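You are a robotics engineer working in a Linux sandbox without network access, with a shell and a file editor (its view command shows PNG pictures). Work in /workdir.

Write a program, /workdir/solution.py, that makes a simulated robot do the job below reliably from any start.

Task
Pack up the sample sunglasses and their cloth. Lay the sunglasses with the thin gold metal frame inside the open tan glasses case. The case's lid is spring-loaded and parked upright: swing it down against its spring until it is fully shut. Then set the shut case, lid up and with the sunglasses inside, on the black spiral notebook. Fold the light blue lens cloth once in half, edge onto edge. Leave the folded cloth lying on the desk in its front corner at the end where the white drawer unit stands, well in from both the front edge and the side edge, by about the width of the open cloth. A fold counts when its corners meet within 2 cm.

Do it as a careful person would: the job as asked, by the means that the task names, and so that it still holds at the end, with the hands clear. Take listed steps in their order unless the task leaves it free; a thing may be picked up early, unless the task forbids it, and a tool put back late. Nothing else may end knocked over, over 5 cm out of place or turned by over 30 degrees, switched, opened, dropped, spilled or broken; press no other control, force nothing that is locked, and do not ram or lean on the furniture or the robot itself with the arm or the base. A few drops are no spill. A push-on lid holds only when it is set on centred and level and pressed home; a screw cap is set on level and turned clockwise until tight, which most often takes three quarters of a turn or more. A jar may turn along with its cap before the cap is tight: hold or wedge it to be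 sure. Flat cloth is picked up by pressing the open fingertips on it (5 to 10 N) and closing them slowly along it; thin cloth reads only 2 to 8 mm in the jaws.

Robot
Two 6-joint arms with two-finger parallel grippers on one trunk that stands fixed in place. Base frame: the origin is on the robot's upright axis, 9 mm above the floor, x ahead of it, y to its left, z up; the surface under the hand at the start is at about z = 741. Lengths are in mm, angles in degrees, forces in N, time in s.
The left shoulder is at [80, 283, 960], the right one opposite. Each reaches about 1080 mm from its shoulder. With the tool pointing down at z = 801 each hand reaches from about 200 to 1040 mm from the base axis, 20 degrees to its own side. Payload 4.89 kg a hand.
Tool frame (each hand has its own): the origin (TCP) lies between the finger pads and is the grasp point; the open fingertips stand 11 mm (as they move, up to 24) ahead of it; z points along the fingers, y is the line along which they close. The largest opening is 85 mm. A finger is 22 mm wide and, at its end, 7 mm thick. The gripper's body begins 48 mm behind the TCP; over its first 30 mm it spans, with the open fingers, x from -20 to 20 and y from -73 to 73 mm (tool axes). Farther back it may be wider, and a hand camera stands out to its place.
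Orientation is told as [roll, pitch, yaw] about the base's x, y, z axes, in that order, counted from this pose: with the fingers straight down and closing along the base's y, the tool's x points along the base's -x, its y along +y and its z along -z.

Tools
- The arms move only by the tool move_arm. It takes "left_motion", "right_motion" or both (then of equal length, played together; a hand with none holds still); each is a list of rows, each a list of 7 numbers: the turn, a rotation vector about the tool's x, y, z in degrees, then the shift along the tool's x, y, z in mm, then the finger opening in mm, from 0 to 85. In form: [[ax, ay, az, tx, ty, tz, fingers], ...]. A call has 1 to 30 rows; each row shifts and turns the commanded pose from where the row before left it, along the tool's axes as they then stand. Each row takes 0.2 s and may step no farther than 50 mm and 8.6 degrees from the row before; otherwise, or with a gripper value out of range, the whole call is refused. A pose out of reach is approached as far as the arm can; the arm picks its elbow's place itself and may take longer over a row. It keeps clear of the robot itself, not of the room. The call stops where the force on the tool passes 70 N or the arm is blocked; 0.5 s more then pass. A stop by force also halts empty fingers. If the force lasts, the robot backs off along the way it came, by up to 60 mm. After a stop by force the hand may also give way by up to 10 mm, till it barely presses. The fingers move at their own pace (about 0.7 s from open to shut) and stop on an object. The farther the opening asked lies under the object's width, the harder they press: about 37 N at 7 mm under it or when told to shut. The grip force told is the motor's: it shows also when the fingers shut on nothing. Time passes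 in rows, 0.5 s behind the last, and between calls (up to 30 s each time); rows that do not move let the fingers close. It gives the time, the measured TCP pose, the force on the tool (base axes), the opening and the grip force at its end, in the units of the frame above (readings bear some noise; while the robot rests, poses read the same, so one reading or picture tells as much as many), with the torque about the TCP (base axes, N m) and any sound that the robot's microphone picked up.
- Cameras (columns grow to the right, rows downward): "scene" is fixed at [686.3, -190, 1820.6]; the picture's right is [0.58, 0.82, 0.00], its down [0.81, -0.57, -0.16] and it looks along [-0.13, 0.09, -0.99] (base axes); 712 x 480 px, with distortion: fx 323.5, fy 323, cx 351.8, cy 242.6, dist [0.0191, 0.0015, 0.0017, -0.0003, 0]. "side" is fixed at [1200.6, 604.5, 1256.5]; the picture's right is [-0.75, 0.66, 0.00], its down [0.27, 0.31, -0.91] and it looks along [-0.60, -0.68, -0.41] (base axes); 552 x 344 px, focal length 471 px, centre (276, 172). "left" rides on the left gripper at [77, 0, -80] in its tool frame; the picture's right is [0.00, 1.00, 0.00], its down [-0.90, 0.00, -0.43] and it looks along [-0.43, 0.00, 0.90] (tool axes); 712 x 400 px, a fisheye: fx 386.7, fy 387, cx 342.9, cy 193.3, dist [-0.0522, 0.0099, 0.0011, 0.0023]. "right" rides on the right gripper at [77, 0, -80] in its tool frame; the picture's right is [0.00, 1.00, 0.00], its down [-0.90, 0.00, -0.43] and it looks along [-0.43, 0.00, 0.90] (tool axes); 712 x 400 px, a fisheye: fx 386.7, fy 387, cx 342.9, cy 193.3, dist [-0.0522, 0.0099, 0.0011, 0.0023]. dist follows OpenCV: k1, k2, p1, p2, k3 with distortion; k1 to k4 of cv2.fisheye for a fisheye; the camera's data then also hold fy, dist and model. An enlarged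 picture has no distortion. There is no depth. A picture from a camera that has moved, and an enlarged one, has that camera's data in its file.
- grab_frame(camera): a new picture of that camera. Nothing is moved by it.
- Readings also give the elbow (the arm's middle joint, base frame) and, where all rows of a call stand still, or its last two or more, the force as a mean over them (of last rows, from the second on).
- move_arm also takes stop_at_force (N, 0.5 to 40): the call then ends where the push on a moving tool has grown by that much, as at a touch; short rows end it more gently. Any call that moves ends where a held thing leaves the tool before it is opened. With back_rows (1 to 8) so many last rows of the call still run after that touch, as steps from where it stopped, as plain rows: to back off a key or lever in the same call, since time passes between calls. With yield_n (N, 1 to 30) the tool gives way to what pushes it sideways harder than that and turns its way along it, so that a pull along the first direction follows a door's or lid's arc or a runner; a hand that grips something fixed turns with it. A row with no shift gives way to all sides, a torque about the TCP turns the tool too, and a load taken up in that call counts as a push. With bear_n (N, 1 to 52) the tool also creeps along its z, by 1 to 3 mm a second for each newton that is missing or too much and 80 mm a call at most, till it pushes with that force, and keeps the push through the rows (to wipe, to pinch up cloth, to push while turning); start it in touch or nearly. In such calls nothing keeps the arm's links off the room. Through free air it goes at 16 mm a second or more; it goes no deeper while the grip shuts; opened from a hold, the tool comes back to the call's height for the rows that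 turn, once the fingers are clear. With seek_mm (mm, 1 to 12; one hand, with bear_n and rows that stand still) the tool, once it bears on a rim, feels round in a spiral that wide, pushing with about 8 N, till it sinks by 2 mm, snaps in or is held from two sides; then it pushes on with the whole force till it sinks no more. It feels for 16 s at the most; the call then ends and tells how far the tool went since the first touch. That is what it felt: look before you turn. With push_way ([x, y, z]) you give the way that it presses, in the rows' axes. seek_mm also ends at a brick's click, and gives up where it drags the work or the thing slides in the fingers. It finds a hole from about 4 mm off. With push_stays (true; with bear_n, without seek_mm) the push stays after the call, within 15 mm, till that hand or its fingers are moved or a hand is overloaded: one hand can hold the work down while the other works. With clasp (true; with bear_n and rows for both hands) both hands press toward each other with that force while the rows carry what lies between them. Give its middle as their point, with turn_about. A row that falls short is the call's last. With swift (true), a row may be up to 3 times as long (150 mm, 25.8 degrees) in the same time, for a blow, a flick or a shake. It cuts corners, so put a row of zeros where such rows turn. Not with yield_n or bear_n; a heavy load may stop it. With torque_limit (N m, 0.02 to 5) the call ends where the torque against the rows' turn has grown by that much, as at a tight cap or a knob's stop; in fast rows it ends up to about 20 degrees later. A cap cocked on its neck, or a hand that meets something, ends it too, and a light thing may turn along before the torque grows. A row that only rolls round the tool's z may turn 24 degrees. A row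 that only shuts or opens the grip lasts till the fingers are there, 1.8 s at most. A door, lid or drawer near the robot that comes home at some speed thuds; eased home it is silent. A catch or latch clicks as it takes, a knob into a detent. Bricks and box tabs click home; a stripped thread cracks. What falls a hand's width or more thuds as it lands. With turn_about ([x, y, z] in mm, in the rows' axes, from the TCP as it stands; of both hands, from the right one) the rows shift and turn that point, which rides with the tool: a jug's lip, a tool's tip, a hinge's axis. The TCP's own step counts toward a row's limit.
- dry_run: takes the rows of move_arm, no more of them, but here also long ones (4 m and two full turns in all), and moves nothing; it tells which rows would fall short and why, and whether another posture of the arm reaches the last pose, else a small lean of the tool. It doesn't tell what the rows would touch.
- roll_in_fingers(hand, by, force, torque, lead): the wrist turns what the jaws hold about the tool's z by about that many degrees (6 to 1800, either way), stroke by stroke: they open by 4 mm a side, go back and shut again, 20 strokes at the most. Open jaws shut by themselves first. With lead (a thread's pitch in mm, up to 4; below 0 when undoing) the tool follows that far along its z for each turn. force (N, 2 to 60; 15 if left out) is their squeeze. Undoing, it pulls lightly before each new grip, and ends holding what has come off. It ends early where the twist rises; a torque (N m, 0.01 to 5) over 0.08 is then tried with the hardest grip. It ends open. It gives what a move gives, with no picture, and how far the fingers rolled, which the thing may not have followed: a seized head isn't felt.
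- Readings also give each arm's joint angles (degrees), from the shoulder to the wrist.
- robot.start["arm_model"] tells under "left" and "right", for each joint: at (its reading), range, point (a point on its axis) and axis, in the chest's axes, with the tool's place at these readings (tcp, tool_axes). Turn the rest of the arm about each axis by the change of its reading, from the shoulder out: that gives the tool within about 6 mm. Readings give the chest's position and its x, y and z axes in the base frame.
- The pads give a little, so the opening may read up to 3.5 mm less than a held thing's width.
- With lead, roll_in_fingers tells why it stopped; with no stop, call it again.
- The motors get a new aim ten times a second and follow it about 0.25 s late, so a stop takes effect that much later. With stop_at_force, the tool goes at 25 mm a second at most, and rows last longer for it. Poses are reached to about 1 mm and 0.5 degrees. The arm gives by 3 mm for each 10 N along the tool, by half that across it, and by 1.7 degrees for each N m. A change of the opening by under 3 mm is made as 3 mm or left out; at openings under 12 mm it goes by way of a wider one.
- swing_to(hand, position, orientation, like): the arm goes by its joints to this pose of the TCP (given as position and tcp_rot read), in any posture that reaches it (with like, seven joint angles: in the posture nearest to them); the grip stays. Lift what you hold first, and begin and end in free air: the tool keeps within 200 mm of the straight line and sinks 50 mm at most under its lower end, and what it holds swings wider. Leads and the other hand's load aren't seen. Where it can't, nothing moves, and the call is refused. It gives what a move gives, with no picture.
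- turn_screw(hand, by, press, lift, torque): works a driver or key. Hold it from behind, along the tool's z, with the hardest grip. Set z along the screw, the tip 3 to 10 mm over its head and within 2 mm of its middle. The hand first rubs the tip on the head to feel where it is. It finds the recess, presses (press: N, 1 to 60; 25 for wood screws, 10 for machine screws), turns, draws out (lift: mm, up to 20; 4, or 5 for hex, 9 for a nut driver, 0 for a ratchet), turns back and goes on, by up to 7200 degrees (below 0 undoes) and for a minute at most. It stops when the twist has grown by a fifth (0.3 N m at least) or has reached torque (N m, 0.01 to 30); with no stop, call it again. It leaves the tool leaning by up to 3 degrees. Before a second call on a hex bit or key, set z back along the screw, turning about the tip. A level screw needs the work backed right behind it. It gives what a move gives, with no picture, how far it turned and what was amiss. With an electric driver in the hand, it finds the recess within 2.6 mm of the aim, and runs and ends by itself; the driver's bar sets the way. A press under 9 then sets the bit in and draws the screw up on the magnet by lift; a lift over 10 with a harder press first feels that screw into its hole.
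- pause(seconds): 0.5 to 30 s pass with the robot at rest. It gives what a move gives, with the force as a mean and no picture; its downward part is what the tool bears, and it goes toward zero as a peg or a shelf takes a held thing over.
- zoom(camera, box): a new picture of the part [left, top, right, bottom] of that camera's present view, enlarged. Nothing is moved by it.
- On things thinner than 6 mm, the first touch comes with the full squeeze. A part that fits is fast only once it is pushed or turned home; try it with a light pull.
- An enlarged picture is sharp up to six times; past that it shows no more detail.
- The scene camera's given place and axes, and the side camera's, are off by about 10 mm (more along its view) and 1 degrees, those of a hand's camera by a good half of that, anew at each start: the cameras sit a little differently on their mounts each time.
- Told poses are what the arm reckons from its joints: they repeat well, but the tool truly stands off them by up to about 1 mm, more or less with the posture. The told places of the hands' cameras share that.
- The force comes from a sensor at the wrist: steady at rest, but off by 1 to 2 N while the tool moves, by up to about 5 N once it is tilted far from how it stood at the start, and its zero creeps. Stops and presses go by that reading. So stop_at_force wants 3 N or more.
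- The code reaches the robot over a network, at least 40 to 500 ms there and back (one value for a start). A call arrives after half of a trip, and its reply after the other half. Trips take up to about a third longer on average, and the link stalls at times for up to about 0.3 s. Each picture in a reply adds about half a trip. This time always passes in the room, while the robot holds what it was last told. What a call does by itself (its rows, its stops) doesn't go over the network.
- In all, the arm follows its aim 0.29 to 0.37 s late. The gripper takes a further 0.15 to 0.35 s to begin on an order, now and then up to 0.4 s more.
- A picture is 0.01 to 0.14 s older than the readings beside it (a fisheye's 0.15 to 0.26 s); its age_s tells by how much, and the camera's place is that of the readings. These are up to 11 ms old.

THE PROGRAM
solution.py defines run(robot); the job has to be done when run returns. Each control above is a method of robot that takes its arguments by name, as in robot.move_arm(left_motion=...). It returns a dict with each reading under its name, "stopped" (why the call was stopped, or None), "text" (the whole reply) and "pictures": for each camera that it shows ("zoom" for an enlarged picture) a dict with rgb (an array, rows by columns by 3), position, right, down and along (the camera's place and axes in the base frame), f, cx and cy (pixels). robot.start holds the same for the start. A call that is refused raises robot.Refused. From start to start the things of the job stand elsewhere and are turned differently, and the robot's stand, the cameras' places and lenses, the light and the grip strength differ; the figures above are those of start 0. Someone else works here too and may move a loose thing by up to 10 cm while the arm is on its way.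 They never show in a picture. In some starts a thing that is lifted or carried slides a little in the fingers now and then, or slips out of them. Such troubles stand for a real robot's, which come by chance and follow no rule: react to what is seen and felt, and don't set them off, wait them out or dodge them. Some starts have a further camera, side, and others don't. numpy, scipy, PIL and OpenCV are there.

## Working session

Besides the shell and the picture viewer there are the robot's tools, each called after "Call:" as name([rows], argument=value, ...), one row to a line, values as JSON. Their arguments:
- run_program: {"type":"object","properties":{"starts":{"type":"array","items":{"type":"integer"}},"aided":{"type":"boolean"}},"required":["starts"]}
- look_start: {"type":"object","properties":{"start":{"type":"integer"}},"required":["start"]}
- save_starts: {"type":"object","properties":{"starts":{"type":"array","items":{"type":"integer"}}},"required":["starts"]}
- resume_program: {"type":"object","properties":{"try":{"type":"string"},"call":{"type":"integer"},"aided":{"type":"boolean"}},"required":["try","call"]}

Start 0 reads:
clock: 0.0
left_position: [583.0, 359.7, 1043.0]
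left_tcp_rot: [0.0, 0.0, 0.0]
left_contact_force: [0.0, 0.0, 0.0]
left_ft_torque: [0.0, 0.0, 0.0]
left_opening: 85.1
left_finger_force: 0.0
left_joint angles: [-8.2, 4.0, 0.0, 100.6, 104.6, 90.0, -8.2]
left_elbow: [89.9, 416.9, 1384.1]
right_position: [610.3, -255.8, 1044.3]
right_tcp_rot: [0.0, 0.0, 0.0]
right_contact_force: [0.0, 0.0, 0.0]
right_ft_torque: [0.0, 0.0, 0.0]
right_opening: 85.1
right_finger_force: 0.1
right_joint angles: [3.1, 10.5, 0.0, 93.0, 103.5, 90.0, 3.1]
right_elbow: [136.8, -408.9, 1377.9]
chest position: [-0.0, 0.0, 960.0]
chest axes: [[1.0, -0.0003, 0.0], [0.0003, 1.0, 0.0], [0.0, 0.0, 1.0]]
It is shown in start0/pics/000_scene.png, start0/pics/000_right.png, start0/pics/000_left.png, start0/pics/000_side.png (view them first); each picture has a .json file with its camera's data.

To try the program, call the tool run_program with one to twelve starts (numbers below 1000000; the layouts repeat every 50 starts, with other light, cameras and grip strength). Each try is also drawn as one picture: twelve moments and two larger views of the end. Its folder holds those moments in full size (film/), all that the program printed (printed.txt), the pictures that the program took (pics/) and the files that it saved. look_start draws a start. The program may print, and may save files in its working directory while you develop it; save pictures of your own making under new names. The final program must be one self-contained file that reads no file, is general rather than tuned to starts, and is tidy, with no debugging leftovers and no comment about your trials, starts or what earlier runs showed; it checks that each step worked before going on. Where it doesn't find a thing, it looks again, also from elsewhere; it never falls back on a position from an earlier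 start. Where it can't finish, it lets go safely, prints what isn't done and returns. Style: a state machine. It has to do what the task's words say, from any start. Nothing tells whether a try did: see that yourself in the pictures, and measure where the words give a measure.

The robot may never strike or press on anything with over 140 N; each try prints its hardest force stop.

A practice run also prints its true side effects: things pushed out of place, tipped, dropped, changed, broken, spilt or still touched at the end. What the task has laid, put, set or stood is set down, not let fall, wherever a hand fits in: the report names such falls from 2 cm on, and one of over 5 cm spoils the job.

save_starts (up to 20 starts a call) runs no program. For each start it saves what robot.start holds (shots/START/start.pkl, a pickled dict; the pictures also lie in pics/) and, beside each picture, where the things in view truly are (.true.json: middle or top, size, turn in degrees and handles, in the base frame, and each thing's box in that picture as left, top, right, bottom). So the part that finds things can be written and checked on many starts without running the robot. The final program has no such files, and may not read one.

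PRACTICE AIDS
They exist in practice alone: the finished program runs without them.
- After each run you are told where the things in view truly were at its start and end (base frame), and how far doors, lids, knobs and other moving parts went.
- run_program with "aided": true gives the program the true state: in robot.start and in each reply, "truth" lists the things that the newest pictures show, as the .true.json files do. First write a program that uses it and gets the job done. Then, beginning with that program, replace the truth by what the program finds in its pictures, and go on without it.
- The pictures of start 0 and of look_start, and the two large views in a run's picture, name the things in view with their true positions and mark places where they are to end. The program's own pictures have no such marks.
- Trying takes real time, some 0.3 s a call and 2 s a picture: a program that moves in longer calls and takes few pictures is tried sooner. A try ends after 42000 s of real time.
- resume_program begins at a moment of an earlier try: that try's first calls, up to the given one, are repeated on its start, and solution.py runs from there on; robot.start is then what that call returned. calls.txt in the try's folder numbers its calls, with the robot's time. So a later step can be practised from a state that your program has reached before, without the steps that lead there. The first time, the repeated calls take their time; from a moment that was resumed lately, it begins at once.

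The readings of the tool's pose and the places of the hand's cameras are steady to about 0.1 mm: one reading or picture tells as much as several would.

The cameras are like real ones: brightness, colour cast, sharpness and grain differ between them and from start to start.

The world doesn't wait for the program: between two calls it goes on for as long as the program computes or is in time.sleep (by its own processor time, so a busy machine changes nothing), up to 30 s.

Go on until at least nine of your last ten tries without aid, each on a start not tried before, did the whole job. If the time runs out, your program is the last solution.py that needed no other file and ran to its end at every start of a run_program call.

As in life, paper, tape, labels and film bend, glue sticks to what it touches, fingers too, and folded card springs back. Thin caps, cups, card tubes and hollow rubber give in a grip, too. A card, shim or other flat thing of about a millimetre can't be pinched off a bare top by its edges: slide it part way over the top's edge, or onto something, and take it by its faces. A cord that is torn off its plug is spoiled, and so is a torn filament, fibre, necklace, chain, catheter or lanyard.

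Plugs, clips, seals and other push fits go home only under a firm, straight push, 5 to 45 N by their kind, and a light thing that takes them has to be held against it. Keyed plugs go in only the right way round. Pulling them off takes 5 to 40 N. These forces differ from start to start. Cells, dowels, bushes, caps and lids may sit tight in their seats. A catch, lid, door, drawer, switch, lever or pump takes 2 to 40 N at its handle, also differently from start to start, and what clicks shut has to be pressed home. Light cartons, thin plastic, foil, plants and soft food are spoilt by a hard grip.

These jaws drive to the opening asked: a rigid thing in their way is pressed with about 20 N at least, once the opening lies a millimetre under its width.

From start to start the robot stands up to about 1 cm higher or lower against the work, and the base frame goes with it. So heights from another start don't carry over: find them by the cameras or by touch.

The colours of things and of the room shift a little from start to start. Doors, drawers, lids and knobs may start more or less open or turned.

```bash
cd /workdir && ls -laR . | head -50 && cat start0/pics/*.json; nproc; free -g; python3 -c "import cv2, scipy, numpy; print(cv2.__version__, scipy.__version__, numpy.__version__)"; pip list 2>/dev/null
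```

```text
.:
total 16
drwxr-xr-x  4 agent agent 4096 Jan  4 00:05 .
drwxr-xr-x 22 root  root  4096 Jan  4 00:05 ..
drwxr-xr-x  2 agent agent 4096 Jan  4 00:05 pics
drwxr-xr-x  3 agent agent 4096 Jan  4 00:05 start0

./pics:
total 8
drwxr-xr-x 2 agent agent 4096 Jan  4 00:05 .
drwxr-xr-x 4 agent agent 4096 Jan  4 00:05 ..

./start0:
total 12
drwxr-xr-x 3 agent agent 4096 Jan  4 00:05 .
drwxr-xr-x 4 agent agent 4096 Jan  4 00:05 ..
drwxr-xr-x 2 agent agent 4096 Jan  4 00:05 pics

./start0/pics:
total 1544
drwxr-xr-x 2 agent agent   4096 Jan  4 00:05 .
drwxr-xr-x 3 agent agent   4096 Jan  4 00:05 ..
-rw-r--r-- 1 agent agent    267 Jan  1  1970 000_left.json
-rw-r--r-- 1 agent agent 377577 Jan  1  1970 000_left.png
-rw-r--r-- 1 agent agent    270 Jan  1  1970 000_right.json
-rw-r--r-- 1 agent agent 380719 Jan  1  1970 000_right.png
-rw-r--r-- 1 agent agent    271 Jan  1  1970 000_scene.json
-rw-r--r-- 1 agent agent 516185 Jan  1  1970 000_scene.png
-rw-r--r-- 1 agent agent    197 Jan  1  1970 000_side.json
-rw-r--r-- 1 agent agent 273830 Jan  1  1970 000_side.png
{"position": [505.6, 359.6, 1122.6], "right": [-0.0005, 1.0, -0.0006], "down": [0.9028, 0.0007, 0.43], "along": [0.43, -0.0003, -0.9028], "f": 386.7, "cx": 342.9, "cy": 193.3, "fy": 387.0, "dist": [-0.0522, 0.0099, 0.0011, 0.0023], "model": "fisheye", "age_s": 0.227}{"position": [532.8, -254.4, 1125.2], "right": [-0.0006, 1.0, -0.0009], "down": [0.903, 0.0009, 0.4296], "along": [0.4296, -0.0005, -0.903], "f": 386.7, "cx": 342.9, "cy": 193.3, "fy": 387.0, "dist": [-0.0522, 0.0099, 0.0011, 0.0023], "model": "fisheye", "age_s": 0.235}{"position": [686.3, -190.0, 1820.6], "right": [0.577, 0.8167, 0.0], "down": [0.8063, -0.5697, -0.1592], "along": [-0.13, 0.0919, -0.9872], "f": 323.5, "cx": 351.8, "cy": 242.6, "fy": 323.0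, "dist": [0.0191, 0.0015, 0.0017, -0.0003, 0], "model": "radial", "age_s": 0.101}{"position": [1200.6, 604.5, 1256.5], "right": [-0.7503, 0.6611, 0.0], "down": [0.2729, 0.3097, -0.9108], "along": [-0.6022, -0.6834, -0.4128], "f": 470.6, "cx": 276.0, "cy": 172.0, "age_s": 0.073}2
               total        used        free      shared  buff/cache   available
Mem:               3           0           3           0           0           3
Swap:              0           0           0
4.12.0 1.16.1 2.3.5
```

View /workdir/start0/pics/000_scene.png

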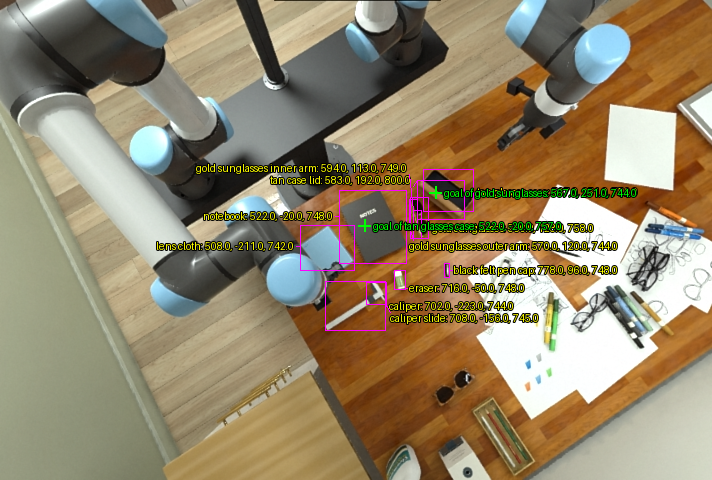

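View /workdir/start0/pics/000_right.png

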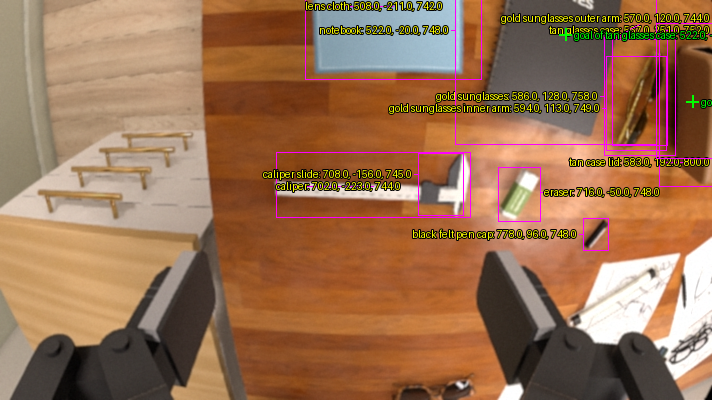

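View /workdir/start0/pics/000_left.png

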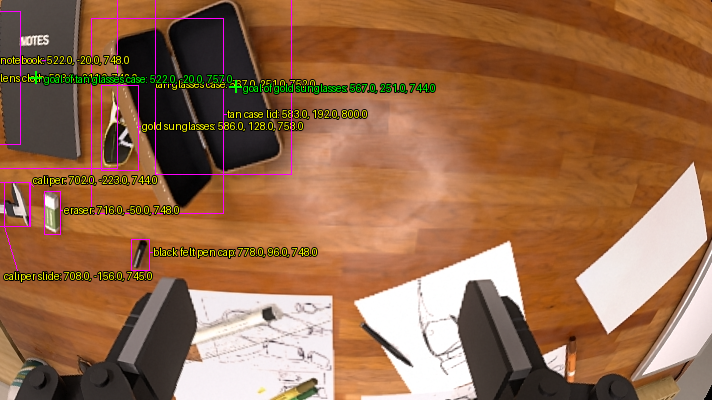

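View /workdir/start0/pics/000_side.png

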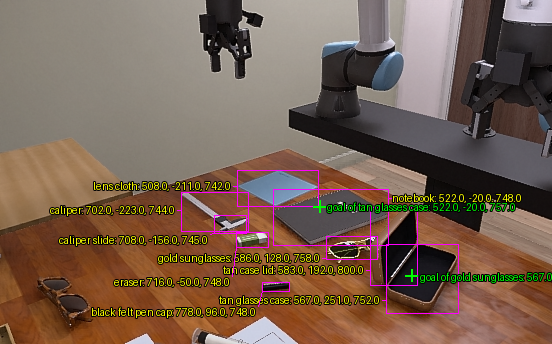

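Call:
save_starts(starts=[0,1,2,3,4,5,6,7,8,9,10,11,12,13,14,15,16,17,18,19])

```text
shots/0: start.pkl, pics/000_scene.true.json, pics/000_right.true.json, pics/000_left.true.json, pics/000_side.true.json
shots/1: start.pkl, pics/000_scene.true.json, pics/000_right.true.json, pics/000_left.true.json, pics/000_side.true.json
shots/2: start.pkl, pics/000_scene.true.json, pics/000_right.true.json, pics/000_left.true.json, pics/000_side.true.json
shots/3: start.pkl, pics/000_scene.true.json, pics/000_right.true.json, pics/000_left.true.json, pics/000_side.true.json
shots/4: start.pkl, pics/000_scene.true.json, pics/000_right.true.json, pics/000_left.true.json, pics/000_side.true.json
shots/5: start.pkl, pics/000_scene.true.json, pics/000_right.true.json, pics/000_left.true.json, pics/000_side.true.json
shots/6: start.pkl, pics/000_scene.true.json, pics/000_right.true.json, pics/000_left.true.json, pics/000_side.true.json
shots/7: start.pkl, pics/000_scene.true.json, pics/000_right.true.json, pics/000_left.true.json, pics/000_side.true.json
shots/8: start.pkl, pics/000_scene.true.json, pics/000_right.true.json, pics/000_left.true.json, pics/000_side.true.json
shots/9: start.pkl, pics/000_scene.true.json, pics/000_right.true.json, pics/000_left.true.json, pics/000_side.true.json
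shots/10: start.pkl, pics/000_scene.true.json, pics/000_right.true.json, pics/000_left.true.json, pics/000_side.true.json
shots/11: start.pkl, pics/000_scene.true.json, pics/000_right.true.json, pics/000_left.true.json, pics/000_side.true.json
shots/12: start.pkl, pics/000_scene.true.json, pics/000_right.true.json, pics/000_left.true.json, pics/000_side.true.json
shots/13: start.pkl, pics/000_scene.true.json, pics/000_right.true.json, pics/000_left.true.json, pics/000_side.true.json
shots/14: start.pkl, pics/000_scene.true.json, pics/000_right.true.json, pics/000_left.true.json, pics/000_side.true.json
shots/15: start.pkl, pics/000_scene.true.json, pics/000_right.true.json, pics/000_left.true.json, pics/000_side.true.json
shots/16: start.pkl, pics/000_scene.true.json, pics/000_right.true.json, pics/000_left.true.json, pics/000_side.true.json
shots/17: start.pkl, pics/000_scene.true.json, pics/000_right.true.json, pics/000_left.true.json, pics/000_side.true.json
shots/18: start.pkl, pics/000_scene.true.json, pics/000_right.true.json, pics/000_left.true.json, pics/000_side.true.json
shots/19: start.pkl, pics/000_scene.true.json, pics/000_right.true.json, pics/000_left.true.json, pics/000_side.true.json
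```

```bash
cd /workdir && ls -R shots | head -40; ls pics | head
```

```text
shots:
0
1
10
11
12
13
14
15
16
17
18
19
2
3
4
5
6
7
8
9

shots/0:
pics
start.pkl

shots/0/pics:
000_left.json
000_left.png
000_left.true.json
000_right.json
000_right.png
000_right.true.json
000_scene.json
000_scene.png
000_scene.true.json
000_side.json
000_side.png
000_side.true.json
```

```bash
cd /workdir && cat shots/0/pics/000_scene.true.json; echo; python3 -c "
import pickle
d=pickle.load(open('shots/0/start.pkl','rb'))
for k,v in d.items():
    if k=='pictures':
        for c,p in v.items(): print(c,{a:(b if a!='rgb' else b.shape) for a,b in p.items()})
    else: print(k,repr(v))
"
```

```text
{"time_s": 0.0, "things": [{"name": "gold sunglasses", "centre": [586.0, 128.0, 758.0], "size": [141.0, 36.0, 19.0], "yaw": 158.0, "tilt": 1, "foot_top_z": [746.0, 769.0], "box": [410, 197, 428, 238]}, {"name": "tan case", "top": [567.0, 251.0, 744.0], "size": [160.0, 70.0], "yaw": -165.0}, {"name": "tan case lid", "centre": [583.0, 192.0, 800.0], "handles": [[582.0, 197.0, 840.0]], "moves": "turns", "axis": [0.97, 0.26, 0.0], "pivot": [578.0, 213.0, 763.0], "now": 100.0, "shut_open": [0.0, 100.0], "box": [417, 180, 464, 219]}, {"name": "tan glasses case", "centre": [567.0, 251.0, 752.0], "size": [167.0, 77.0, 22.0], "yaw": -165.0, "tilt": 0, "foot_top_z": [741.0, 763.0], "box": [423, 169, 473, 211]}, {"name": "notebook", "centre": [522.0, -20.0, 748.0], "size": [155.0, 210.0, 13.0], "yaw": 80.0, "tilt": 0, "foot_top_z": [741.0, 754.0], "box": [339, 190, 406, 263]}, {"name": "lens cloth", "centre": [508.0, -211.0, 742.0], "corners": [[585.0, -284.0, 742.0], [581.0, -134.0, 742.0], [432.0, -138.0, 742.0], [435.0, -288.0, 742.0]], "top_z": 742.0, "own_corners": [[432.0, -138.0, 742.0], [435.0, -288.0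, 742.0], [585.0, -284.0, 742.0], [581.0, -134.0, 742.0]], "lies_open": 1.0, "box": [300, 225, 354, 270]}, {"name": "desk right corner", "top": [508.0, -216.0, 741.0], "size": [320.0, 240.0], "yaw": -92.0}, {"name": "caliper", "centre": [702.0, -223.0, 744.0], "size": [212.0, 74.0, 5.0], "yaw": -92.0, "tilt": 0, "foot_top_z": [741.0, 746.0], "box": [325, 281, 385, 330]}, {"name": "caliper slide", "centre": [708.0, -156.0, 745.0], "handles": [[714.0, -165.0, 745.0]], "moves": "slides", "axis": [-0.04, -1.0, 0.0], "now": 0.0, "shut_open": [0.0, 150.0], "box": [366, 282, 386, 304]}, {"name": "eraser", "centre": [716.0, -50.0, 748.0], "size": [60.0, 23.0, 13.0], "yaw": -22.0, "tilt": 0, "foot_top_z": [741.0, 754.0], "box": [394, 270, 405, 289]}, {"name": "gold sunglasses outer arm", "centre": [570.0, 120.0, 744.0], "handles": [[603.0, 106.0, 743.0]], "moves": "turns", "axis": [0.37, 0.93, -0.01], "pivot": [517.0, 141.0, 748.0], "now": 1.2, "shut_open": [0.0, 86.0], "box": [409, 199, 417, 226]}, {"name": "gold sunglasses inner arm", "centre": [594.0, 113.0, 749.0], "handles": [[558.0, 124.0, 746.0]], "moves": "turns", "axis": [-0.37, -0.93, 0.01], "pivot": [645.0, 89.0, 752.0], "now": -0.0, "shut_open": [0.0, 86.0], "box": [413, 210, 421, 238]}, {"name": "black felt pen cap", "centre": [778.0, 96.0, 748.0], "size": [12.0, 13.0, 47.0], "yaw": -123.0, "tilt": 90, "foot_top_z": [741.0, 755.0], "box": [444, 263, 449, 277]}]}
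stopped None
text 'clock: 0.0\nleft_position: [583.0, 359.7, 1043.0]\nleft_tcp_rot: [0.0, 0.0, 0.0]\nleft_contact_force: [0.0, 0.0, 0.0]\nleft_ft_torque: [0.0, 0.0, 0.0]\nleft_opening: 85.1\nleft_finger_force: 0.0\nleft_joint angles: [-8.2, 4.0, 0.0, 100.6, 104.6, 90.0, -8.2]\nleft_elbow: [89.9, 416.9, 1384.1]\nright_position: [610.3, -255.8, 1044.3]\nright_tcp_rot: [0.0, 0.0, 0.0]\nright_contact_force: [0.0, 0.0, 0.0]\nright_ft_torque: [0.0, 0.0, 0.0]\nright_opening: 85.1\nright_finger_force: 0.1\nright_joint angles: [3.1, 10.5, 0.0, 93.0, 103.5, 90.0, 3.1]\nright_elbow: [136.8, -408.9, 1377.9]\nchest position: [-0.0, 0.0, 960.0]\nchest axes: [[1.0, -0.0003, 0.0], [0.0003, 1.0, 0.0], [0.0, 0.0, 1.0]]'
clock 0.0
left_position [583.0, 359.7, 1043.0]
left_tcp_rot [0.0, 0.0, 0.0]
left_contact_force [0.0, 0.0, 0.0]
left_ft_torque [0.0, 0.0, 0.0]
left_opening 85.1
left_finger_force 0.0
left_joint angles [-8.2, 4.0, 0.0, 100.6, 104.6, 90.0, -8.2]
left_elbow [89.9, 416.9, 1384.1]
right_position [610.3, -255.8, 1044.3]
right_tcp_rot [0.0, 0.0, 0.0]
right_contact_force [0.0, 0.0, 0.0]
right_ft_torque [0.0, 0.0, 0.0]
right_opening 85.1
right_finger_force 0.1
right_joint angles [3.1, 10.5, 0.0, 93.0, 103.5, 90.0, 3.1]
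right_elbow [136.8, -408.9, 1377.9]
chest position [-0.0, 0.0, 960.0]
chest axes [[1.0, -0.0003, 0.0], [0.0003, 1.0, 0.0], [0.0, 0.0, 1.0]]
scene {'position': array([ 686.3, -190. , 1820.6]), 'right': array([0.577 , 0.8167, 0.    ]), 'down': array([ 0.8063, -0.5697, -0.1592]), 'along': array([-0.13  ,  0.0919, -0.9872]), 'f': 323.5, 'cx': 351.8, 'cy': 242.6, 'fy': 323.0, 'dist': array([ 0.0191,  0.0015,  0.0017, -0.0003,  0.    ]), 'model': 'radial', 'age_s': 0.101, 'rgb': (480, 712, 3)}
right {'position': array([ 532.8, -254.4, 1125.2]), 'right': array([-6.e-04,  1.e+00, -9.e-04]), 'down': array([9.030e-01, 9.000e-04, 4.296e-01]), 'along': array([ 4.296e-01, -5.000e-04, -9.030e-01]), 'f': 386.7, 'cx': 342.9, 'cy': 193.3, 'fy': 387.0, 'dist': array([-0.0522,  0.0099,  0.0011,  0.0023]), 'model': 'fisheye', 'age_s': 0.235, 'rgb': (400, 712, 3)}
left {'position': array([ 505.6,  359.6, 1122.6]), 'right': array([-5.e-04,  1.e+00, -6.e-04]), 'down': array([9.028e-01, 7.000e-04, 4.300e-01]), 'along': array([ 4.300e-01, -3.000e-04, -9.028e-01]), 'f': 386.7, 'cx': 342.9, 'cy': 193.3, 'fy': 387.0, 'dist': array([-0.0522,  0.0099,  0.0011,  0.0023]), 'model': 'fisheye', 'age_s': 0.227, 'rgb': (400, 712, 3)}
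side {'position': array([1200.6,  604.5, 1256.5]), 'right': array([-0.7503,  0.6611,  0.    ]), 'down': array([ 0.2729,  0.3097, -0.9108]), 'along': array([-0.6022, -0.6834, -0.4128]), 'f': 470.6, 'cx': 276.0, 'cy': 172.0, 'age_s': 0.073, 'rgb': (344, 552, 3)}
arm_model {'left': {'at': [-8.19, 3.99, 0.0, 100.61, 104.61, 90.01, -8.19], 'range': [[-170.0, 170.0], [-95.0, 112.0], [0.0, 0.0], [2.0, 164.0], [-66.0, 273.0], [-170.0, 170.0], [-175.0, 175.0]], 'point': [[60.0, 420.0, 0.0], [79.7, 283.4, 0.0], [79.7, 283.4, 0.0], [90.3, 417.3, 424.0], [465.8, 471.3, 325.2], [483.9, 345.6, 325.2], [582.8, 359.9, 225.2]], 'axis': [[0.0, 0.0, -1.0], [-0.1425, 0.9898, 0.0], [0.0, 0.0, 0.0], [-0.1425, 0.9898, 0.0], [0.1425, -0.9898, 0.0], [0.9898, 0.1425, 0.0002], [-0.0001, -0.0002, 1.0]], 'slides': [False, False, False, False, False, False, False], 'tcp': [582.9, 359.9, 83.1], 'tool_axes': [[-1.0, 0.0, -0.0001], [0.0, 1.0, 0.0002], [0.0001, 0.0002, -1.0]]}, 'right': {'at': [3.12, 10.49, 0.0, 93.01, 103.49, 90.0, 3.13], 'range': [[-170.0, 170.0], [-95.0, 112.0], [0.0, 0.0], [2.0, 164.0], [-66.0, 273.0], [-170.0, 170.0], [-175.0, 175.0]], 'point': [[60.0, -420.0, 0.0], [52.5, -282.2, 0.0], [52.5, -282.2, 0.0], [136.9, -408.8, 417.9], [517.5, -388.0, 326.4], [510.6, -261.2, 326.4], [610.4, -255.8, 226.4]], 'axis': [[0.0, 0.0, 1.0], [-0.0545, 0.9985, 0.0], [0.0, 0.0, 0.0], [-0.0545, 0.9985, 0.0], [0.0545, -0.9985, 0.0], [-0.9985, -0.0545, 0.0001], [-0.0001, 0.0, -1.0]], 'slides': [False, False, False, False, False, False, False], 'tcp': [610.4, -255.8, 84.3], 'tool_axes': [[-1.0, 0.0001, 0.0001], [0.0001, 1.0, 0.0], [-0.0001, 0.0, -1.0]]}}
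```

Call:
save_starts(starts=[20,21,22,23,24,25,26,27,28,29,30,31,32,33,34,35,36,37,38,39])

```text
shots/20: start.pkl, pics/000_scene.true.json, pics/000_right.true.json, pics/000_left.true.json, pics/000_side.true.json
shots/21: start.pkl, pics/000_scene.true.json, pics/000_right.true.json, pics/000_left.true.json, pics/000_side.true.json
shots/22: start.pkl, pics/000_scene.true.json, pics/000_right.true.json, pics/000_left.true.json, pics/000_side.true.json
shots/23: start.pkl, pics/000_scene.true.json, pics/000_right.true.json, pics/000_left.true.json, pics/000_side.true.json
shots/24: start.pkl, pics/000_scene.true.json, pics/000_right.true.json, pics/000_left.true.json, pics/000_side.true.json
shots/25: start.pkl, pics/000_scene.true.json, pics/000_right.true.json, pics/000_left.true.json, pics/000_side.true.json
shots/26: start.pkl, pics/000_scene.true.json, pics/000_right.true.json, pics/000_left.true.json, pics/000_side.true.json
shots/27: start.pkl, pics/000_scene.true.json, pics/000_right.true.json, pics/000_left.true.json, pics/000_side.true.json
shots/28: start.pkl, pics/000_scene.true.json, pics/000_right.true.json, pics/000_left.true.json, pics/000_side.true.json
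shots/29: start.pkl, pics/000_scene.true.json, pics/000_right.true.json, pics/000_left.true.json, pics/000_side.true.json
shots/30: start.pkl, pics/000_scene.true.json, pics/000_right.true.json, pics/000_left.true.json, pics/000_side.true.json
shots/31: start.pkl, pics/000_scene.true.json, pics/000_right.true.json, pics/000_left.true.json, pics/000_side.true.json
shots/32: start.pkl, pics/000_scene.true.json, pics/000_right.true.json, pics/000_left.true.json, pics/000_side.true.json
shots/33: start.pkl, pics/000_scene.true.json, pics/000_right.true.json, pics/000_left.true.json, pics/000_side.true.json
shots/34: start.pkl, pics/000_scene.true.json, pics/000_right.true.json, pics/000_left.true.json, pics/000_side.true.json
shots/35: start.pkl, pics/000_scene.true.json, pics/000_right.true.json, pics/000_left.true.json, pics/000_side.true.json
shots/36: start.pkl, pics/000_scene.true.json, pics/000_right.true.json, pics/000_left.true.json, pics/000_side.true.json
shots/37: start.pkl, pics/000_scene.true.json, pics/000_right.true.json, pics/000_left.true.json, pics/000_side.true.json
shots/38: start.pkl, pics/000_scene.true.json, pics/000_right.true.json, pics/000_left.true.json, pics/000_side.true.json
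shots/39: start.pkl, pics/000_scene.true.json, pics/000_right.true.json, pics/000_left.true.json, pics/000_side.true.json
```

```bash
cd /workdir && mkdir -p dev && cat > dev/common.py <<'EOF'
import json, pickle, glob, numpy as np
def truth(s):
    out={}
    for f in sorted(glob.glob(f'/workdir/shots/{s}/pics/*.true.json')):
        for t in json.load(open(f))['things']:
            out.setdefault(t['name'],t)
    return out
def start(s):
    return pickle.load(open(f'/workdir/shots/{s}/start.pkl','rb'))
EOF
cd dev && python3 -c "
from common import *
names=set()
for s in range(40):
    T=truth(s); d=start(s); names|=set(T)
    g=T['gold sunglasses'];c=T['tan glasses case'];n=T['notebook'];l=T['lens cloth'];lid=T['tan case lid']
    co=np.array(l['own_corners']); e=co[1]-co[0]
    k=[v for q,v in T.items() if 'corner' in q]
    print(s,'G',g['centre'],g['yaw'],g['tilt'],'C',c['centre'],c['yaw'],lid['now'],'N',n['centre'],n['yaw'],'L',l['centre'],round(np.degrees(np.arctan2(e[1],e[0]))),round(np.linalg.norm(e)),[(x['name'][5:],x['top'],x['yaw']) for x in k])
print(names)
for s in range(40):
    T=truth(s); d=start(s)
    print(s,T['gold sunglasses']['size'],T['tan glasses case']['size'],T['notebook']['size'],d['left_position'],d['right_position'],d['left_tcp_rot'],d['pictures']['scene']['position'],d['pictures']['scene']['rgb'].shape,d['pictures']['scene']['f'],d['pictures']['left']['rgb'].shape,d['pictures']['left']['f'],list(d['pictures']))
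"
```

```text
0 G [586.0, 128.0, 758.0] 158.0 1 C [567.0, 251.0, 752.0] -165.0 100.0 N [522.0, -20.0, 748.0] 80.0 L [508.0, -211.0, 742.0] -89 150 [('right corner', [508.0, -216.0, 741.0], -92.0)]
1 G [328.0, 470.0, 771.0] -69.0 1 C [493.0, 446.0, 766.0] -128.0 100.0 N [497.0, 147.0, 761.0] -68.0 L [521.0, -83.0, 755.0] -80 150 [('right corner', [522.0, -88.0, 755.0], -84.0)]
2 G [448.0, 403.0, 762.0] -69.0 1 C [521.0, 231.0, 757.0] -135.0 100.0 N [384.0, 25.0, 752.0] -74.0 L [471.0, -199.0, 746.0] -86 150 [('right corner', [471.0, -204.0, 746.0], -90.0)]
3 G [347.0, 315.0, 770.0] -122.0 1 C [541.0, 215.0, 765.0] -141.0 100.0 N [452.0, -24.0, 760.0] 74.0 L [446.0, -207.0, 754.0] -92 150 [('right corner', [446.0, -212.0, 754.0], -96.0)]
4 G [406.0, 319.0, 774.0] -48.0 1 C [580.0, 247.0, 768.0] -145.0 100.0 N [468.0, 22.0, 764.0] 168.0 L [474.0, -221.0, 758.0] -93 150 [('right corner', [474.0, -226.0, 757.0], -97.0)]
5 G [439.0, 495.0, 771.0] 161.0 1 C [448.0, 345.0, 765.0] -130.0 100.0 N [489.0, 83.0, 761.0] 83.0 L [480.0, -116.0, 755.0] -82 149 [('right corner', [480.0, -121.0, 754.0], -86.0)]
6 G [396.0, 487.0, 758.0] -66.0 1 C [507.0, 287.0, 753.0] -105.0 100.0 N [528.0, 64.0, 748.0] 101.0 L [533.0, -161.0, 742.0] -82 150 [('right corner', [533.0, -166.0, 742.0], -86.0)]
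7 G [453.0, 368.0, 758.0] -151.0 1 C [559.0, 194.0, 753.0] -137.0 100.0 N [409.0, -27.0, 748.0] 6.0 L [491.0, -234.0, 742.0] -88 150 [('right corner', [491.0, -239.0, 742.0], -92.0)]
8 G [400.0, 497.0, 771.0] 150.0 1 C [531.0, 216.0, 766.0] -122.0 100.0 N [393.0, 7.0, 762.0] -83.0 L [503.0, -178.0, 756.0] -85 150 [('right corner', [503.0, -183.0, 755.0], -88.0)]
9 G [308.0, 347.0, 767.0] -106.0 1 C [484.0, 227.0, 762.0] -131.0 100.0 N [384.0, 7.0, 757.0] -72.0 L [463.0, -205.0, 751.0] -82 150 [('right corner', [464.0, -210.0, 751.0], -86.0)]
10 G [446.0, 453.0, 756.0] -12.0 1 C [543.0, 285.0, 751.0] -167.0 100.0 N [446.0, 79.0, 747.0] 81.0 L [506.0, -161.0, 740.0] -89 150 [('right corner', [506.0, -166.0, 740.0], -93.0)]
11 G [321.0, 493.0, 765.0] -10.0 1 C [495.0, 395.0, 760.0] -103.0 100.0 N [438.0, 131.0, 755.0] 35.0 L [517.0, -76.0, 749.0] -80 150 [('right corner', [518.0, -81.0, 749.0], -83.0)]
12 G [325.0, 430.0, 762.0] -89.0 1 C [343.0, 227.0, 757.0] -129.0 100.0 N [384.0, -9.0, 752.0] -103.0 L [445.0, -193.0, 746.0] -85 149 [('right corner', [445.0, -198.0, 746.0], -90.0)]
13 G [385.0, 271.0, 765.0] -159.0 2 C [564.0, 285.0, 760.0] -128.0 100.0 N [509.0, 15.0, 755.0] -97.0 L [495.0, -217.0, 749.0] -89 150 [('right corner', [495.0, -222.0, 749.0], -94.0)]
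14 G [397.0, 98.0, 764.0] 38.0 1 C [483.0, 417.0, 759.0] -134.0 100.0 N [563.0, 139.0, 754.0] -2.0 L [516.0, -114.0, 748.0] -82 150 [('right corner', [516.0, -119.0, 748.0], -86.0)]
15 G [370.0, 270.0, 766.0] 38.0 1 C [522.0, 223.0, 760.0] -125.0 100.0 N [514.0, -37.0, 756.0] -109.0 L [460.0, -224.0, 750.0] -92 150 [('right corner', [459.0, -229.0, 750.0], -97.0)]
16 G [379.0, 227.0, 770.0] 122.0 1 C [575.0, 451.0, 765.0] -150.0 100.0 N [527.0, 14.0, 761.0] -55.0 L [507.0, -213.0, 754.0] -88 150 [('right corner', [507.0, -218.0, 754.0], -92.0)]
17 G [395.0, 520.0, 768.0] 172.0 1 C [501.0, 310.0, 763.0] -154.0 100.0 N [453.0, 71.0, 759.0] -60.0 L [522.0, -136.0, 752.0] -82 149 [('right corner', [522.0, -141.0, 752.0], -86.0)]
18 G [359.0, 366.0, 761.0] -105.0 1 C [498.0, 203.0, 756.0] -148.0 100.0 N [457.0, 7.0, 752.0] 2.0 L [494.0, -192.0, 745.0] -84 150 [('right corner', [494.0, -197.0, 745.0], -88.0)]
19 G [438.0, 250.0, 773.0] -73.0 1 C [595.0, 317.0, 768.0] -158.0 100.0 N [423.0, -25.0, 764.0] 122.0 L [501.0, -237.0, 758.0] -90 150 [('right corner', [501.0, -242.0, 757.0], -94.0)]
20 G [548.0, 243.0, 772.0] 2.0 1 C [475.0, 400.0, 767.0] -158.0 100.0 N [481.0, 58.0, 762.0] 135.0 L [492.0, -190.0, 756.0] -88 150 [('right corner', [492.0, -195.0, 756.0], -93.0)]
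21 G [346.0, 389.0, 762.0] -168.0 1 C [487.0, 265.0, 757.0] -157.0 100.0 N [504.0, 64.0, 752.0] -86.0 L [516.0, -136.0, 746.0] -81 150 [('right corner', [516.0, -141.0, 746.0], -85.0)]
22 G [376.0, 379.0, 768.0] -95.0 1 C [514.0, 268.0, 763.0] -136.0 100.0 N [461.0, 70.0, 758.0] -103.0 L [457.0, -161.0, 752.0] -87 149 [('right corner', [457.0, -166.0, 752.0], -91.0)]
23 G [391.0, 453.0, 757.0] -179.0 2 C [468.0, 277.0, 752.0] -165.0 100.0 N [457.0, -13.0, 747.0] 66.0 L [500.0, -222.0, 741.0] -88 150 [('right corner', [500.0, -227.0, 741.0], -92.0)]
24 G [349.0, 160.0, 771.0] 110.0 1 C [511.0, 351.0, 766.0] -141.0 100.0 N [543.0, 110.0, 762.0] -174.0 L [542.0, -87.0, 755.0] -80 149 [('right corner', [542.0, -92.0, 755.0], -84.0)]
25 G [492.0, 150.0, 766.0] -179.0 1 C [357.0, 286.0, 761.0] -162.0 100.0 N [398.0, 28.0, 757.0] -93.0 L [463.0, -158.0, 750.0] -87 150 [('right corner', [463.0, -163.0, 750.0], -91.0)]
26 G [314.0, 75.0, 772.0] 84.0 1 C [528.0, 420.0, 767.0] -120.0 100.0 N [437.0, 56.0, 763.0] 0.0 L [463.0, -166.0, 756.0] -85 149 [('right corner', [463.0, -171.0, 756.0], -89.0)]
27 G [410.0, 355.0, 760.0] 15.0 1 C [538.0, 190.0, 755.0] -138.0 100.0 N [507.0, -29.0, 750.0] 108.0 L [467.0, -237.0, 744.0] -89 150 [('right corner', [467.0, -242.0, 744.0], -93.0)]
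28 G [289.0, 281.0, 761.0] 130.0 1 C [502.0, 211.0, 756.0] -111.0 100.0 N [337.0, -31.0, 752.0] -89.0 L [450.0, -227.0, 746.0] -84 150 [('right corner', [451.0, -232.0, 745.0], -88.0)]
29 G [297.0, 285.0, 775.0] 97.0 1 C [483.0, 315.0, 769.0] -125.0 100.0 N [434.0, 114.0, 765.0] 102.0 L [490.0, -114.0, 759.0] -81 151 [('right corner', [490.0, -119.0, 758.0], -85.0)]
30 G [342.0, 390.0, 762.0] 109.0 1 C [397.0, 217.0, 757.0] -148.0 100.0 N [457.0, -32.0, 753.0] -174.0 L [455.0, -232.0, 746.0] -88 150 [('right corner', [455.0, -237.0, 746.0], -92.0)]
31 G [400.0, 417.0, 776.0] 40.0 1 C [528.0, 213.0, 771.0] -167.0 100.0 N [464.0, 21.0, 766.0] 12.0 L [483.0, -236.0, 760.0] -89 149 [('right corner', [483.0, -241.0, 760.0], -93.0)]
32 G [372.0, 508.0, 760.0] -158.0 1 C [536.0, 288.0, 755.0] -135.0 100.0 N [465.0, 74.0, 751.0] -6.0 L [486.0, -142.0, 745.0] -86 149 [('right corner', [486.0, -147.0, 744.0], -90.0)]
33 G [307.0, 159.0, 757.0] -80.0 1 C [437.0, 350.0, 752.0] -103.0 100.0 N [447.0, 19.0, 748.0] 5.0 L [493.0, -177.0, 742.0] -81 150 [('right corner', [493.0, -182.0, 741.0], -85.0)]
34 G [348.0, 376.0, 768.0] -121.0 1 C [528.0, 498.0, 762.0] -137.0 100.0 N [476.0, 107.0, 758.0] -81.0 L [539.0, -106.0, 752.0] -81 150 [('right corner', [539.0, -111.0, 752.0], -85.0)]
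35 G [377.0, 306.0, 774.0] 137.0 1 C [537.0, 366.0, 769.0] -128.0 100.0 N [459.0, 33.0, 764.0] -172.0 L [538.0, -162.0, 758.0] -80 150 [('right corner', [538.0, -167.0, 758.0], -83.0)]
36 G [501.0, 256.0, 768.0] 83.0 1 C [491.0, 419.0, 763.0] -159.0 100.0 N [470.0, 53.0, 758.0] 79.0 L [458.0, -189.0, 752.0] -84 150 [('right corner', [458.0, -194.0, 752.0], -88.0)]
37 G [469.0, 306.0, 774.0] 174.0 1 C [542.0, 170.0, 769.0] -164.0 100.0 N [411.0, -10.0, 764.0] 77.0 L [509.0, -234.0, 758.0] -88 150 [('right corner', [509.0, -239.0, 758.0], -93.0)]
38 G [355.0, 219.0, 767.0] -105.0 1 C [516.0, 254.0, 762.0] -130.0 100.0 N [439.0, -16.0, 757.0] -62.0 L [477.0, -242.0, 751.0] -88 150 [('right corner', [477.0, -247.0, 751.0], -92.0)]
39 G [358.0, 302.0, 773.0] 163.0 1 C [533.0, 404.0, 768.0] -117.0 100.0 N [556.0, 72.0, 764.0] -173.0 L [499.0, -147.0, 758.0] -85 150 [('right corner', [499.0, -152.0, 757.0], -89.0)]
{'eraser', 'lens cloth', 'notebook', 'gold sunglasses inner arm', 'black felt pen cap', 'ruler roller', 'sports frame study sheet', 'rolling ruler', 'glass cleaner spray trigger', 'caliper slide', 'caliper', 'sunglasses sketch', 'desk right corner', 'tan case lid', 'black felt pen', 'tan glasses case', 'gold sunglasses outer arm', 'gold sunglasses', 'tan case'}
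0 [141.0, 36.0, 19.0] [167.0, 77.0, 22.0] [155.0, 210.0, 13.0] [583.0, 359.7, 1043.0] [610.3, -255.8, 1044.3] [0.0, 0.0, 0.0] [ 686.3 -190.  1820.6] (480, 712, 3) 323.5 (400, 712, 3) 386.7 ['scene', 'right', 'left', 'side']
1 [141.0, 36.0, 19.0] [167.0, 77.0, 22.0] [155.0, 210.0, 13.0] [482.9, 493.8, 1088.1] [469.6, 66.8, 1088.4] [-0.1, -0.1, 0.0] [1011.6  -95.9 2141.3] (480, 712, 3) 548.2 (400, 712, 3) 386.7 ['scene', 'right', 'left', 'side']
2 [141.0, 36.0, 19.0] [167.0, 77.0, 22.0] [155.0, 210.0, 13.0] [539.9, 349.8, 1044.6] [556.2, -71.8, 1025.4] [0.0, 0.1, 0.0] [  -4.   186.6 2142.5] (480, 712, 3) 641.8 (400, 712, 3) 386.7 ['scene', 'right', 'left', 'side']
3 [141.0, 36.0, 19.0] [167.0, 77.0, 22.0] [155.0, 210.0, 13.0] [670.2, 378.6, 1059.2] [655.8, -251.5, 1072.3] [0.0, 0.0, 0.1] [ 356.6  365.2 1826.6] (480, 712, 3) 403.3 (400, 712, 3) 386.7 ['scene', 'right', 'left', 'side']
4 [141.0, 36.0, 19.0] [167.0, 77.0, 22.0] [155.0, 210.0, 13.0] [577.4, 350.0, 1043.6] [551.6, -100.6, 1090.6] [0.0, 0.0, -0.1] [ 982.3 -303.3 2133.9] (480, 712, 3) 506.7 (400, 712, 3) 386.7 ['scene', 'right', 'left', 'side']
5 [141.0, 36.0, 19.0] [167.0, 77.0, 22.0] [155.0, 210.0, 13.0] [537.3, 468.5, 1024.6] [560.0, -18.5, 1037.3] [-0.1, 0.0, -0.1] [ 840.7   42.9 1822.2] (480, 712, 3) 440.7 (400, 712, 3) 386.7 ['scene', 'right', 'left', 'side']
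6 [141.0, 36.0, 19.0] [167.0, 77.0, 22.0] [155.0, 210.0, 13.0] [525.9, 506.5, 1073.1] [606.7, -33.6, 1013.2] [0.0, 0.0, 0.0] [ 250.   311.1 1848.3] (480, 712, 3) 342.2 (400, 712, 3) 386.7 ['scene', 'right', 'left', 'side']
7 [141.0, 36.0, 19.0] [167.0, 77.0, 22.0] [155.0, 210.0, 13.0] [646.5, 372.5, 1029.1] [609.5, -204.7, 1002.8] [0.0, 0.0, 0.0] [ 345.5  235.3 1850. ] (480, 712, 3) 361.6 (400, 712, 3) 386.7 ['scene', 'right', 'left', 'side']
8 [141.0, 36.0, 19.0] [167.0, 77.0, 22.0] [155.0, 210.0, 13.0] [497.3, 376.6, 1003.0] [556.5, -69.3, 1032.7] [0.0, 0.0, 0.1] [ 563.1  267.6 2280. ] (480, 712, 3) 636.1 (400, 712, 3) 386.7 ['scene', 'right', 'left', 'side']
9 [141.0, 36.0, 19.0] [167.0, 77.0, 22.0] [155.0, 210.0, 13.0] [607.1, 398.0, 994.6] [593.8, -122.3, 1050.1] [0.0, 0.0, 0.0] [ 306.4  326.7 2217.7] (480, 712, 3) 524.9 (400, 712, 3) 386.7 ['scene', 'right', 'left', 'side']
10 [141.0, 36.0, 19.0] [167.0, 77.0, 22.0] [155.0, 210.0, 13.0] [598.3, 384.4, 1020.4] [549.4, -111.4, 1011.2] [0.0, 0.0, 0.0] [ 749.8 -152.8 1838.8] (480, 712, 3) 325.5 (400, 712, 3) 386.7 ['scene', 'right', 'left', 'side']
11 [141.0, 36.0, 19.0] [167.0, 77.0, 22.0] [155.0, 210.0, 13.0] [193.1, 793.1, 1028.9] [559.7, 32.0, 1032.9] [0.0, 0.0, 0.1] [ 303.6  570.4 1924.8] (480, 712, 3) 451.8 (400, 712, 3) 386.7 ['scene', 'right', 'left', 'side']
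12 [141.0, 36.0, 19.0] [167.0, 77.0, 22.0] [155.0, 210.0, 13.0] [546.2, 367.5, 1032.9] [544.8, -132.7, 1053.2] [0.0, 0.0, 0.0] [ 279.   323.1 1860.6] (480, 712, 3) 387.6 (400, 712, 3) 386.7 ['scene', 'right', 'left', 'side']
13 [141.0, 36.0, 19.0] [167.0, 77.0, 22.0] [155.0, 210.0, 13.0] [636.8, 473.7, 1078.4] [541.6, -143.9, 1033.3] [0.0, 0.0, -0.1] [ 333.1  261.5 1882.2] (480, 712, 3) 414.8 (400, 712, 3) 386.7 ['scene', 'right', 'left', 'side']
14 [141.0, 36.0, 19.0] [167.0, 77.0, 22.0] [155.0, 210.0, 13.0] [535.6, 581.5, 1070.8] [560.1, -8.8, 984.1] [0.0, 0.0, 0.0] [ 831.     9.5 1860.1] (480, 712, 3) 370.7 (400, 712, 3) 386.7 ['scene', 'right', 'left', 'side']
15 [141.0, 36.0, 19.0] [167.0, 77.0, 22.0] [155.0, 210.0, 13.0] [619.7, 277.9, 1015.4] [536.6, -161.8, 1064.1] [0.0, 0.0, 0.0] [ 516.   106.5 1870.3] (480, 712, 3) 504.2 (400, 712, 3) 386.7 ['scene', 'right', 'left', 'side']
16 [141.0, 36.0, 19.0] [167.0, 77.0, 22.0] [155.0, 210.0, 13.0] [612.0, 474.5, 1068.4] [606.3, -106.7, 992.4] [0.0, 0.0, 0.0] [ 591.7  104.7 1939.9] (480, 712, 3) 353.4 (400, 712, 3) 386.7 ['scene', 'right', 'left', 'side']
17 [141.0, 36.0, 19.0] [167.0, 77.0, 22.0] [155.0, 210.0, 13.0] [506.0, 392.9, 1060.0] [641.7, -82.3, 985.4] [0.0, 0.0, 0.0] [ 507.2   35.5 1906.7] (480, 712, 3) 467.7 (400, 712, 3) 386.7 ['scene', 'right', 'left', 'side']
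18 [141.0, 36.0, 19.0] [167.0, 77.0, 22.0] [155.0, 210.0, 13.0] [686.6, 365.1, 1050.0] [536.2, -166.3, 1071.9] [0.0, 0.0, 0.0] [ 713.2 -220.  1852.7] (480, 712, 3) 314.1 (400, 712, 3) 386.7 ['scene', 'right', 'left', 'side']
19 [141.0, 36.0, 19.0] [167.0, 77.0, 22.0] [155.0, 210.0, 13.0] [483.8, 282.8, 1091.3] [532.5, -173.7, 1072.6] [0.0, 0.0, 0.0] [ 508.5   21.8 1896.6] (480, 712, 3) 346.5 (400, 712, 3) 386.7 ['scene', 'right', 'left', 'side']
20 [141.0, 36.0, 19.0] [167.0, 77.0, 22.0] [155.0, 210.0, 13.0] [556.5, 531.9, 1026.9] [558.8, -43.9, 1032.0] [0.0, 0.0, 0.0] [1067.9  -35.6 2155.7] (480, 712, 3) 626.5 (400, 712, 3) 386.7 ['scene', 'right', 'left', 'side']
21 [141.0, 36.0, 19.0] [167.0, 77.0, 22.0] [155.0, 210.0, 13.0] [545.3, 392.5, 1035.1] [547.1, -121.1, 1022.7] [0.0, -0.1, 0.0] [ 771.3 -210.9 1815.3] (480, 712, 3) 352.0 (400, 712, 3) 386.7 ['scene', 'right', 'left', 'side']
22 [141.0, 36.0, 19.0] [167.0, 77.0, 22.0] [155.0, 210.0, 13.0] [604.6, 497.0, 1057.0] [548.6, -111.9, 1070.8] [0.0, 0.0, 0.0] [ 184.7  263.  1823.3] (480, 712, 3) 431.3 (400, 712, 3) 386.7 ['scene', 'right', 'left', 'side']
23 [141.0, 36.0, 19.0] [167.0, 77.0, 22.0] [155.0, 210.0, 13.0] [654.0, 441.2, 983.0] [638.1, -135.2, 1030.6] [0.0, 0.0, 0.0] [ 709.8 -183.6 1880.1] (480, 712, 3) 315.4 (400, 712, 3) 386.7 ['scene', 'right', 'left', 'side']
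24 [141.0, 36.0, 19.0] [167.0, 77.0, 22.0] [155.0, 210.0, 13.0] [547.6, 495.4, 985.6] [557.8, -53.8, 985.4] [0.0, 0.0, 0.0] [ 110.7  384.2 2164.8] (480, 712, 3) 611.2 (400, 712, 3) 386.7 ['scene', 'right', 'left', 'side']
25 [141.0, 36.0, 19.0] [167.0, 77.0, 22.0] [155.0, 210.0, 13.0] [515.9, 349.2, 1068.8] [555.2, -76.3, 1065.4] [0.0, 0.0, -0.1] [ 794.5  -69.8 1812. ] (480, 712, 3) 372.1 (400, 712, 3) 386.7 ['scene', 'right', 'left', 'side']
26 [141.0, 36.0, 19.0] [167.0, 77.0, 22.0] [155.0, 210.0, 13.0] [482.3, 362.1, 1063.8] [557.4, -56.6, 1053.1] [0.0, 0.1, 0.0] [ 727.7 -123.1 2241.6] (480, 712, 3) 507.7 (400, 712, 3) 386.7 ['scene', 'right', 'left', 'side']
27 [141.0, 36.0, 19.0] [167.0, 77.0, 22.0] [155.0, 210.0, 13.0] [662.3, 308.4, 1019.8] [720.0, -302.6, 1008.1] [0.0, 0.1, 0.0] [ 439.6  322.9 1826.5] (480, 712, 3) 415.3 (400, 712, 3) 386.7 ['scene', 'right', 'left', 'side']
28 [141.0, 36.0, 19.0] [167.0, 77.0, 22.0] [155.0, 210.0, 13.0] [568.0, 334.4, 1067.3] [606.8, -180.3, 1020.7] [-0.1, 0.1, 0.0] [ 316.4  248.9 1855.1] (480, 712, 3) 406.1 (400, 712, 3) 386.7 ['scene', 'right', 'left', 'side']
29 [141.0, 36.0, 19.0] [167.0, 77.0, 22.0] [155.0, 210.0, 13.0] [556.8, 526.4, 1078.5] [555.6, -68.4, 1037.2] [0.0, 0.0, 0.0] [ 225.3  394.4 2218.5] (480, 712, 3) 590.1 (400, 712, 3) 386.7 ['scene', 'right', 'left', 'side']
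30 [141.0, 36.0, 19.0] [167.0, 77.0, 22.0] [155.0, 210.0, 13.0] [603.9, 416.7, 992.0] [536.9, -161.5, 1073.2] [0.0, 0.0, 0.0] [ 285.8  287.6 1870.5] (480, 712, 3) 363.7 (400, 712, 3) 386.7 ['scene', 'right', 'left', 'side']
31 [141.0, 36.0, 19.0] [167.0, 77.0, 22.0] [155.0, 210.0, 13.0] [704.3, 355.7, 1000.2] [673.5, -175.5, 1006.9] [0.0, 0.1, 0.0] [ 587.1 -295.8 1890.6] (480, 712, 3) 392.5 (400, 712, 3) 386.7 ['scene', 'right', 'left', 'side']
32 [141.0, 36.0, 19.0] [167.0, 77.0, 22.0] [155.0, 210.0, 13.0] [575.4, 387.2, 990.6] [623.0, -123.7, 1056.7] [0.0, 0.0, 0.1] [ 769.8 -298.1 2175.7] (480, 712, 3) 464.3 (400, 712, 3) 386.7 ['scene', 'right', 'left', 'side']
33 [141.0, 36.0, 19.0] [167.0, 77.0, 22.0] [155.0, 210.0, 13.0] [564.9, 404.8, 1014.9] [559.1, -43.6, 1023.3] [0.0, 0.0, -0.1] [ 280.9  282.1 1854.9] (480, 712, 3) 398.7 (400, 712, 3) 386.7 ['scene', 'right', 'left', 'side']
34 [141.0, 36.0, 19.0] [167.0, 77.0, 22.0] [155.0, 210.0, 13.0] [456.0, 414.1, 1025.5] [558.1, 48.0, 1038.9] [0.0, 0.0, 0.0] [ 912.4   -3.7 1835.9] (480, 712, 3) 408.0 (400, 712, 3) 386.7 ['scene', 'right', 'left', 'side']
35 [141.0, 36.0, 19.0] [167.0, 77.0, 22.0] [155.0, 210.0, 13.0] [614.9, 440.6, 1076.4] [557.6, -51.3, 1014.2] [0.0, 0.1, 0.0] [ 145.6  293.8 2168.6] (480, 712, 3) 563.0 (400, 712, 3) 386.7 ['scene', 'right', 'left', 'side']
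36 [141.0, 36.0, 19.0] [167.0, 77.0, 22.0] [155.0, 210.0, 13.0] [480.3, 470.5, 1028.3] [558.6, -46.2, 1024.8] [0.0, 0.0, 0.0] [ 882.1    8.5 1803.4] (480, 712, 3) 502.8 (400, 712, 3) 386.7 ['scene', 'right', 'left', 'side']
37 [141.0, 36.0, 19.0] [167.0, 77.0, 22.0] [155.0, 210.0, 13.0] [613.5, 266.9, 1066.0] [610.3, -276.8, 1044.8] [0.0, 0.0, 0.0] [ 405.6 -119.7 1879.4] (480, 712, 3) 493.2 (400, 712, 3) 386.7 ['scene', 'right', 'left', 'side']
38 [141.0, 36.0, 19.0] [167.0, 77.0, 22.0] [155.0, 210.0, 13.0] [508.5, 319.5, 1089.0] [601.8, -169.5, 983.3] [-0.1, 0.0, 0.0] [ 467.6  160.1 1879.5] (480, 712, 3) 460.5 (400, 712, 3) 386.7 ['scene', 'right', 'left', 'side']
39 [141.0, 36.0, 19.0] [167.0, 77.0, 22.0] [155.0, 210.0, 13.0] [568.5, 433.3, 1088.2] [560.4, -14.1, 1085.3] [0.0, 0.0, 0.0] [ 739.3   20.5 1883.7] (480, 712, 3) 405.7 (400, 712, 3) 386.7 ['scene', 'right', 'left', 'side']
```

```bash
cd /workdir/dev && python3 -c "
from common import *
from PIL import Image
ims=[Image.fromarray(start(s)['pictures']['scene']['rgb']).resize((640,432)) for s in range(9)]
W=Image.new('RGB',(1920,1296))
for i,m in enumerate(ims): W.paste(m,(640*(i%3),432*(i//3)))
W.save('m_scene.png')
"
```

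```text
(no output)
```

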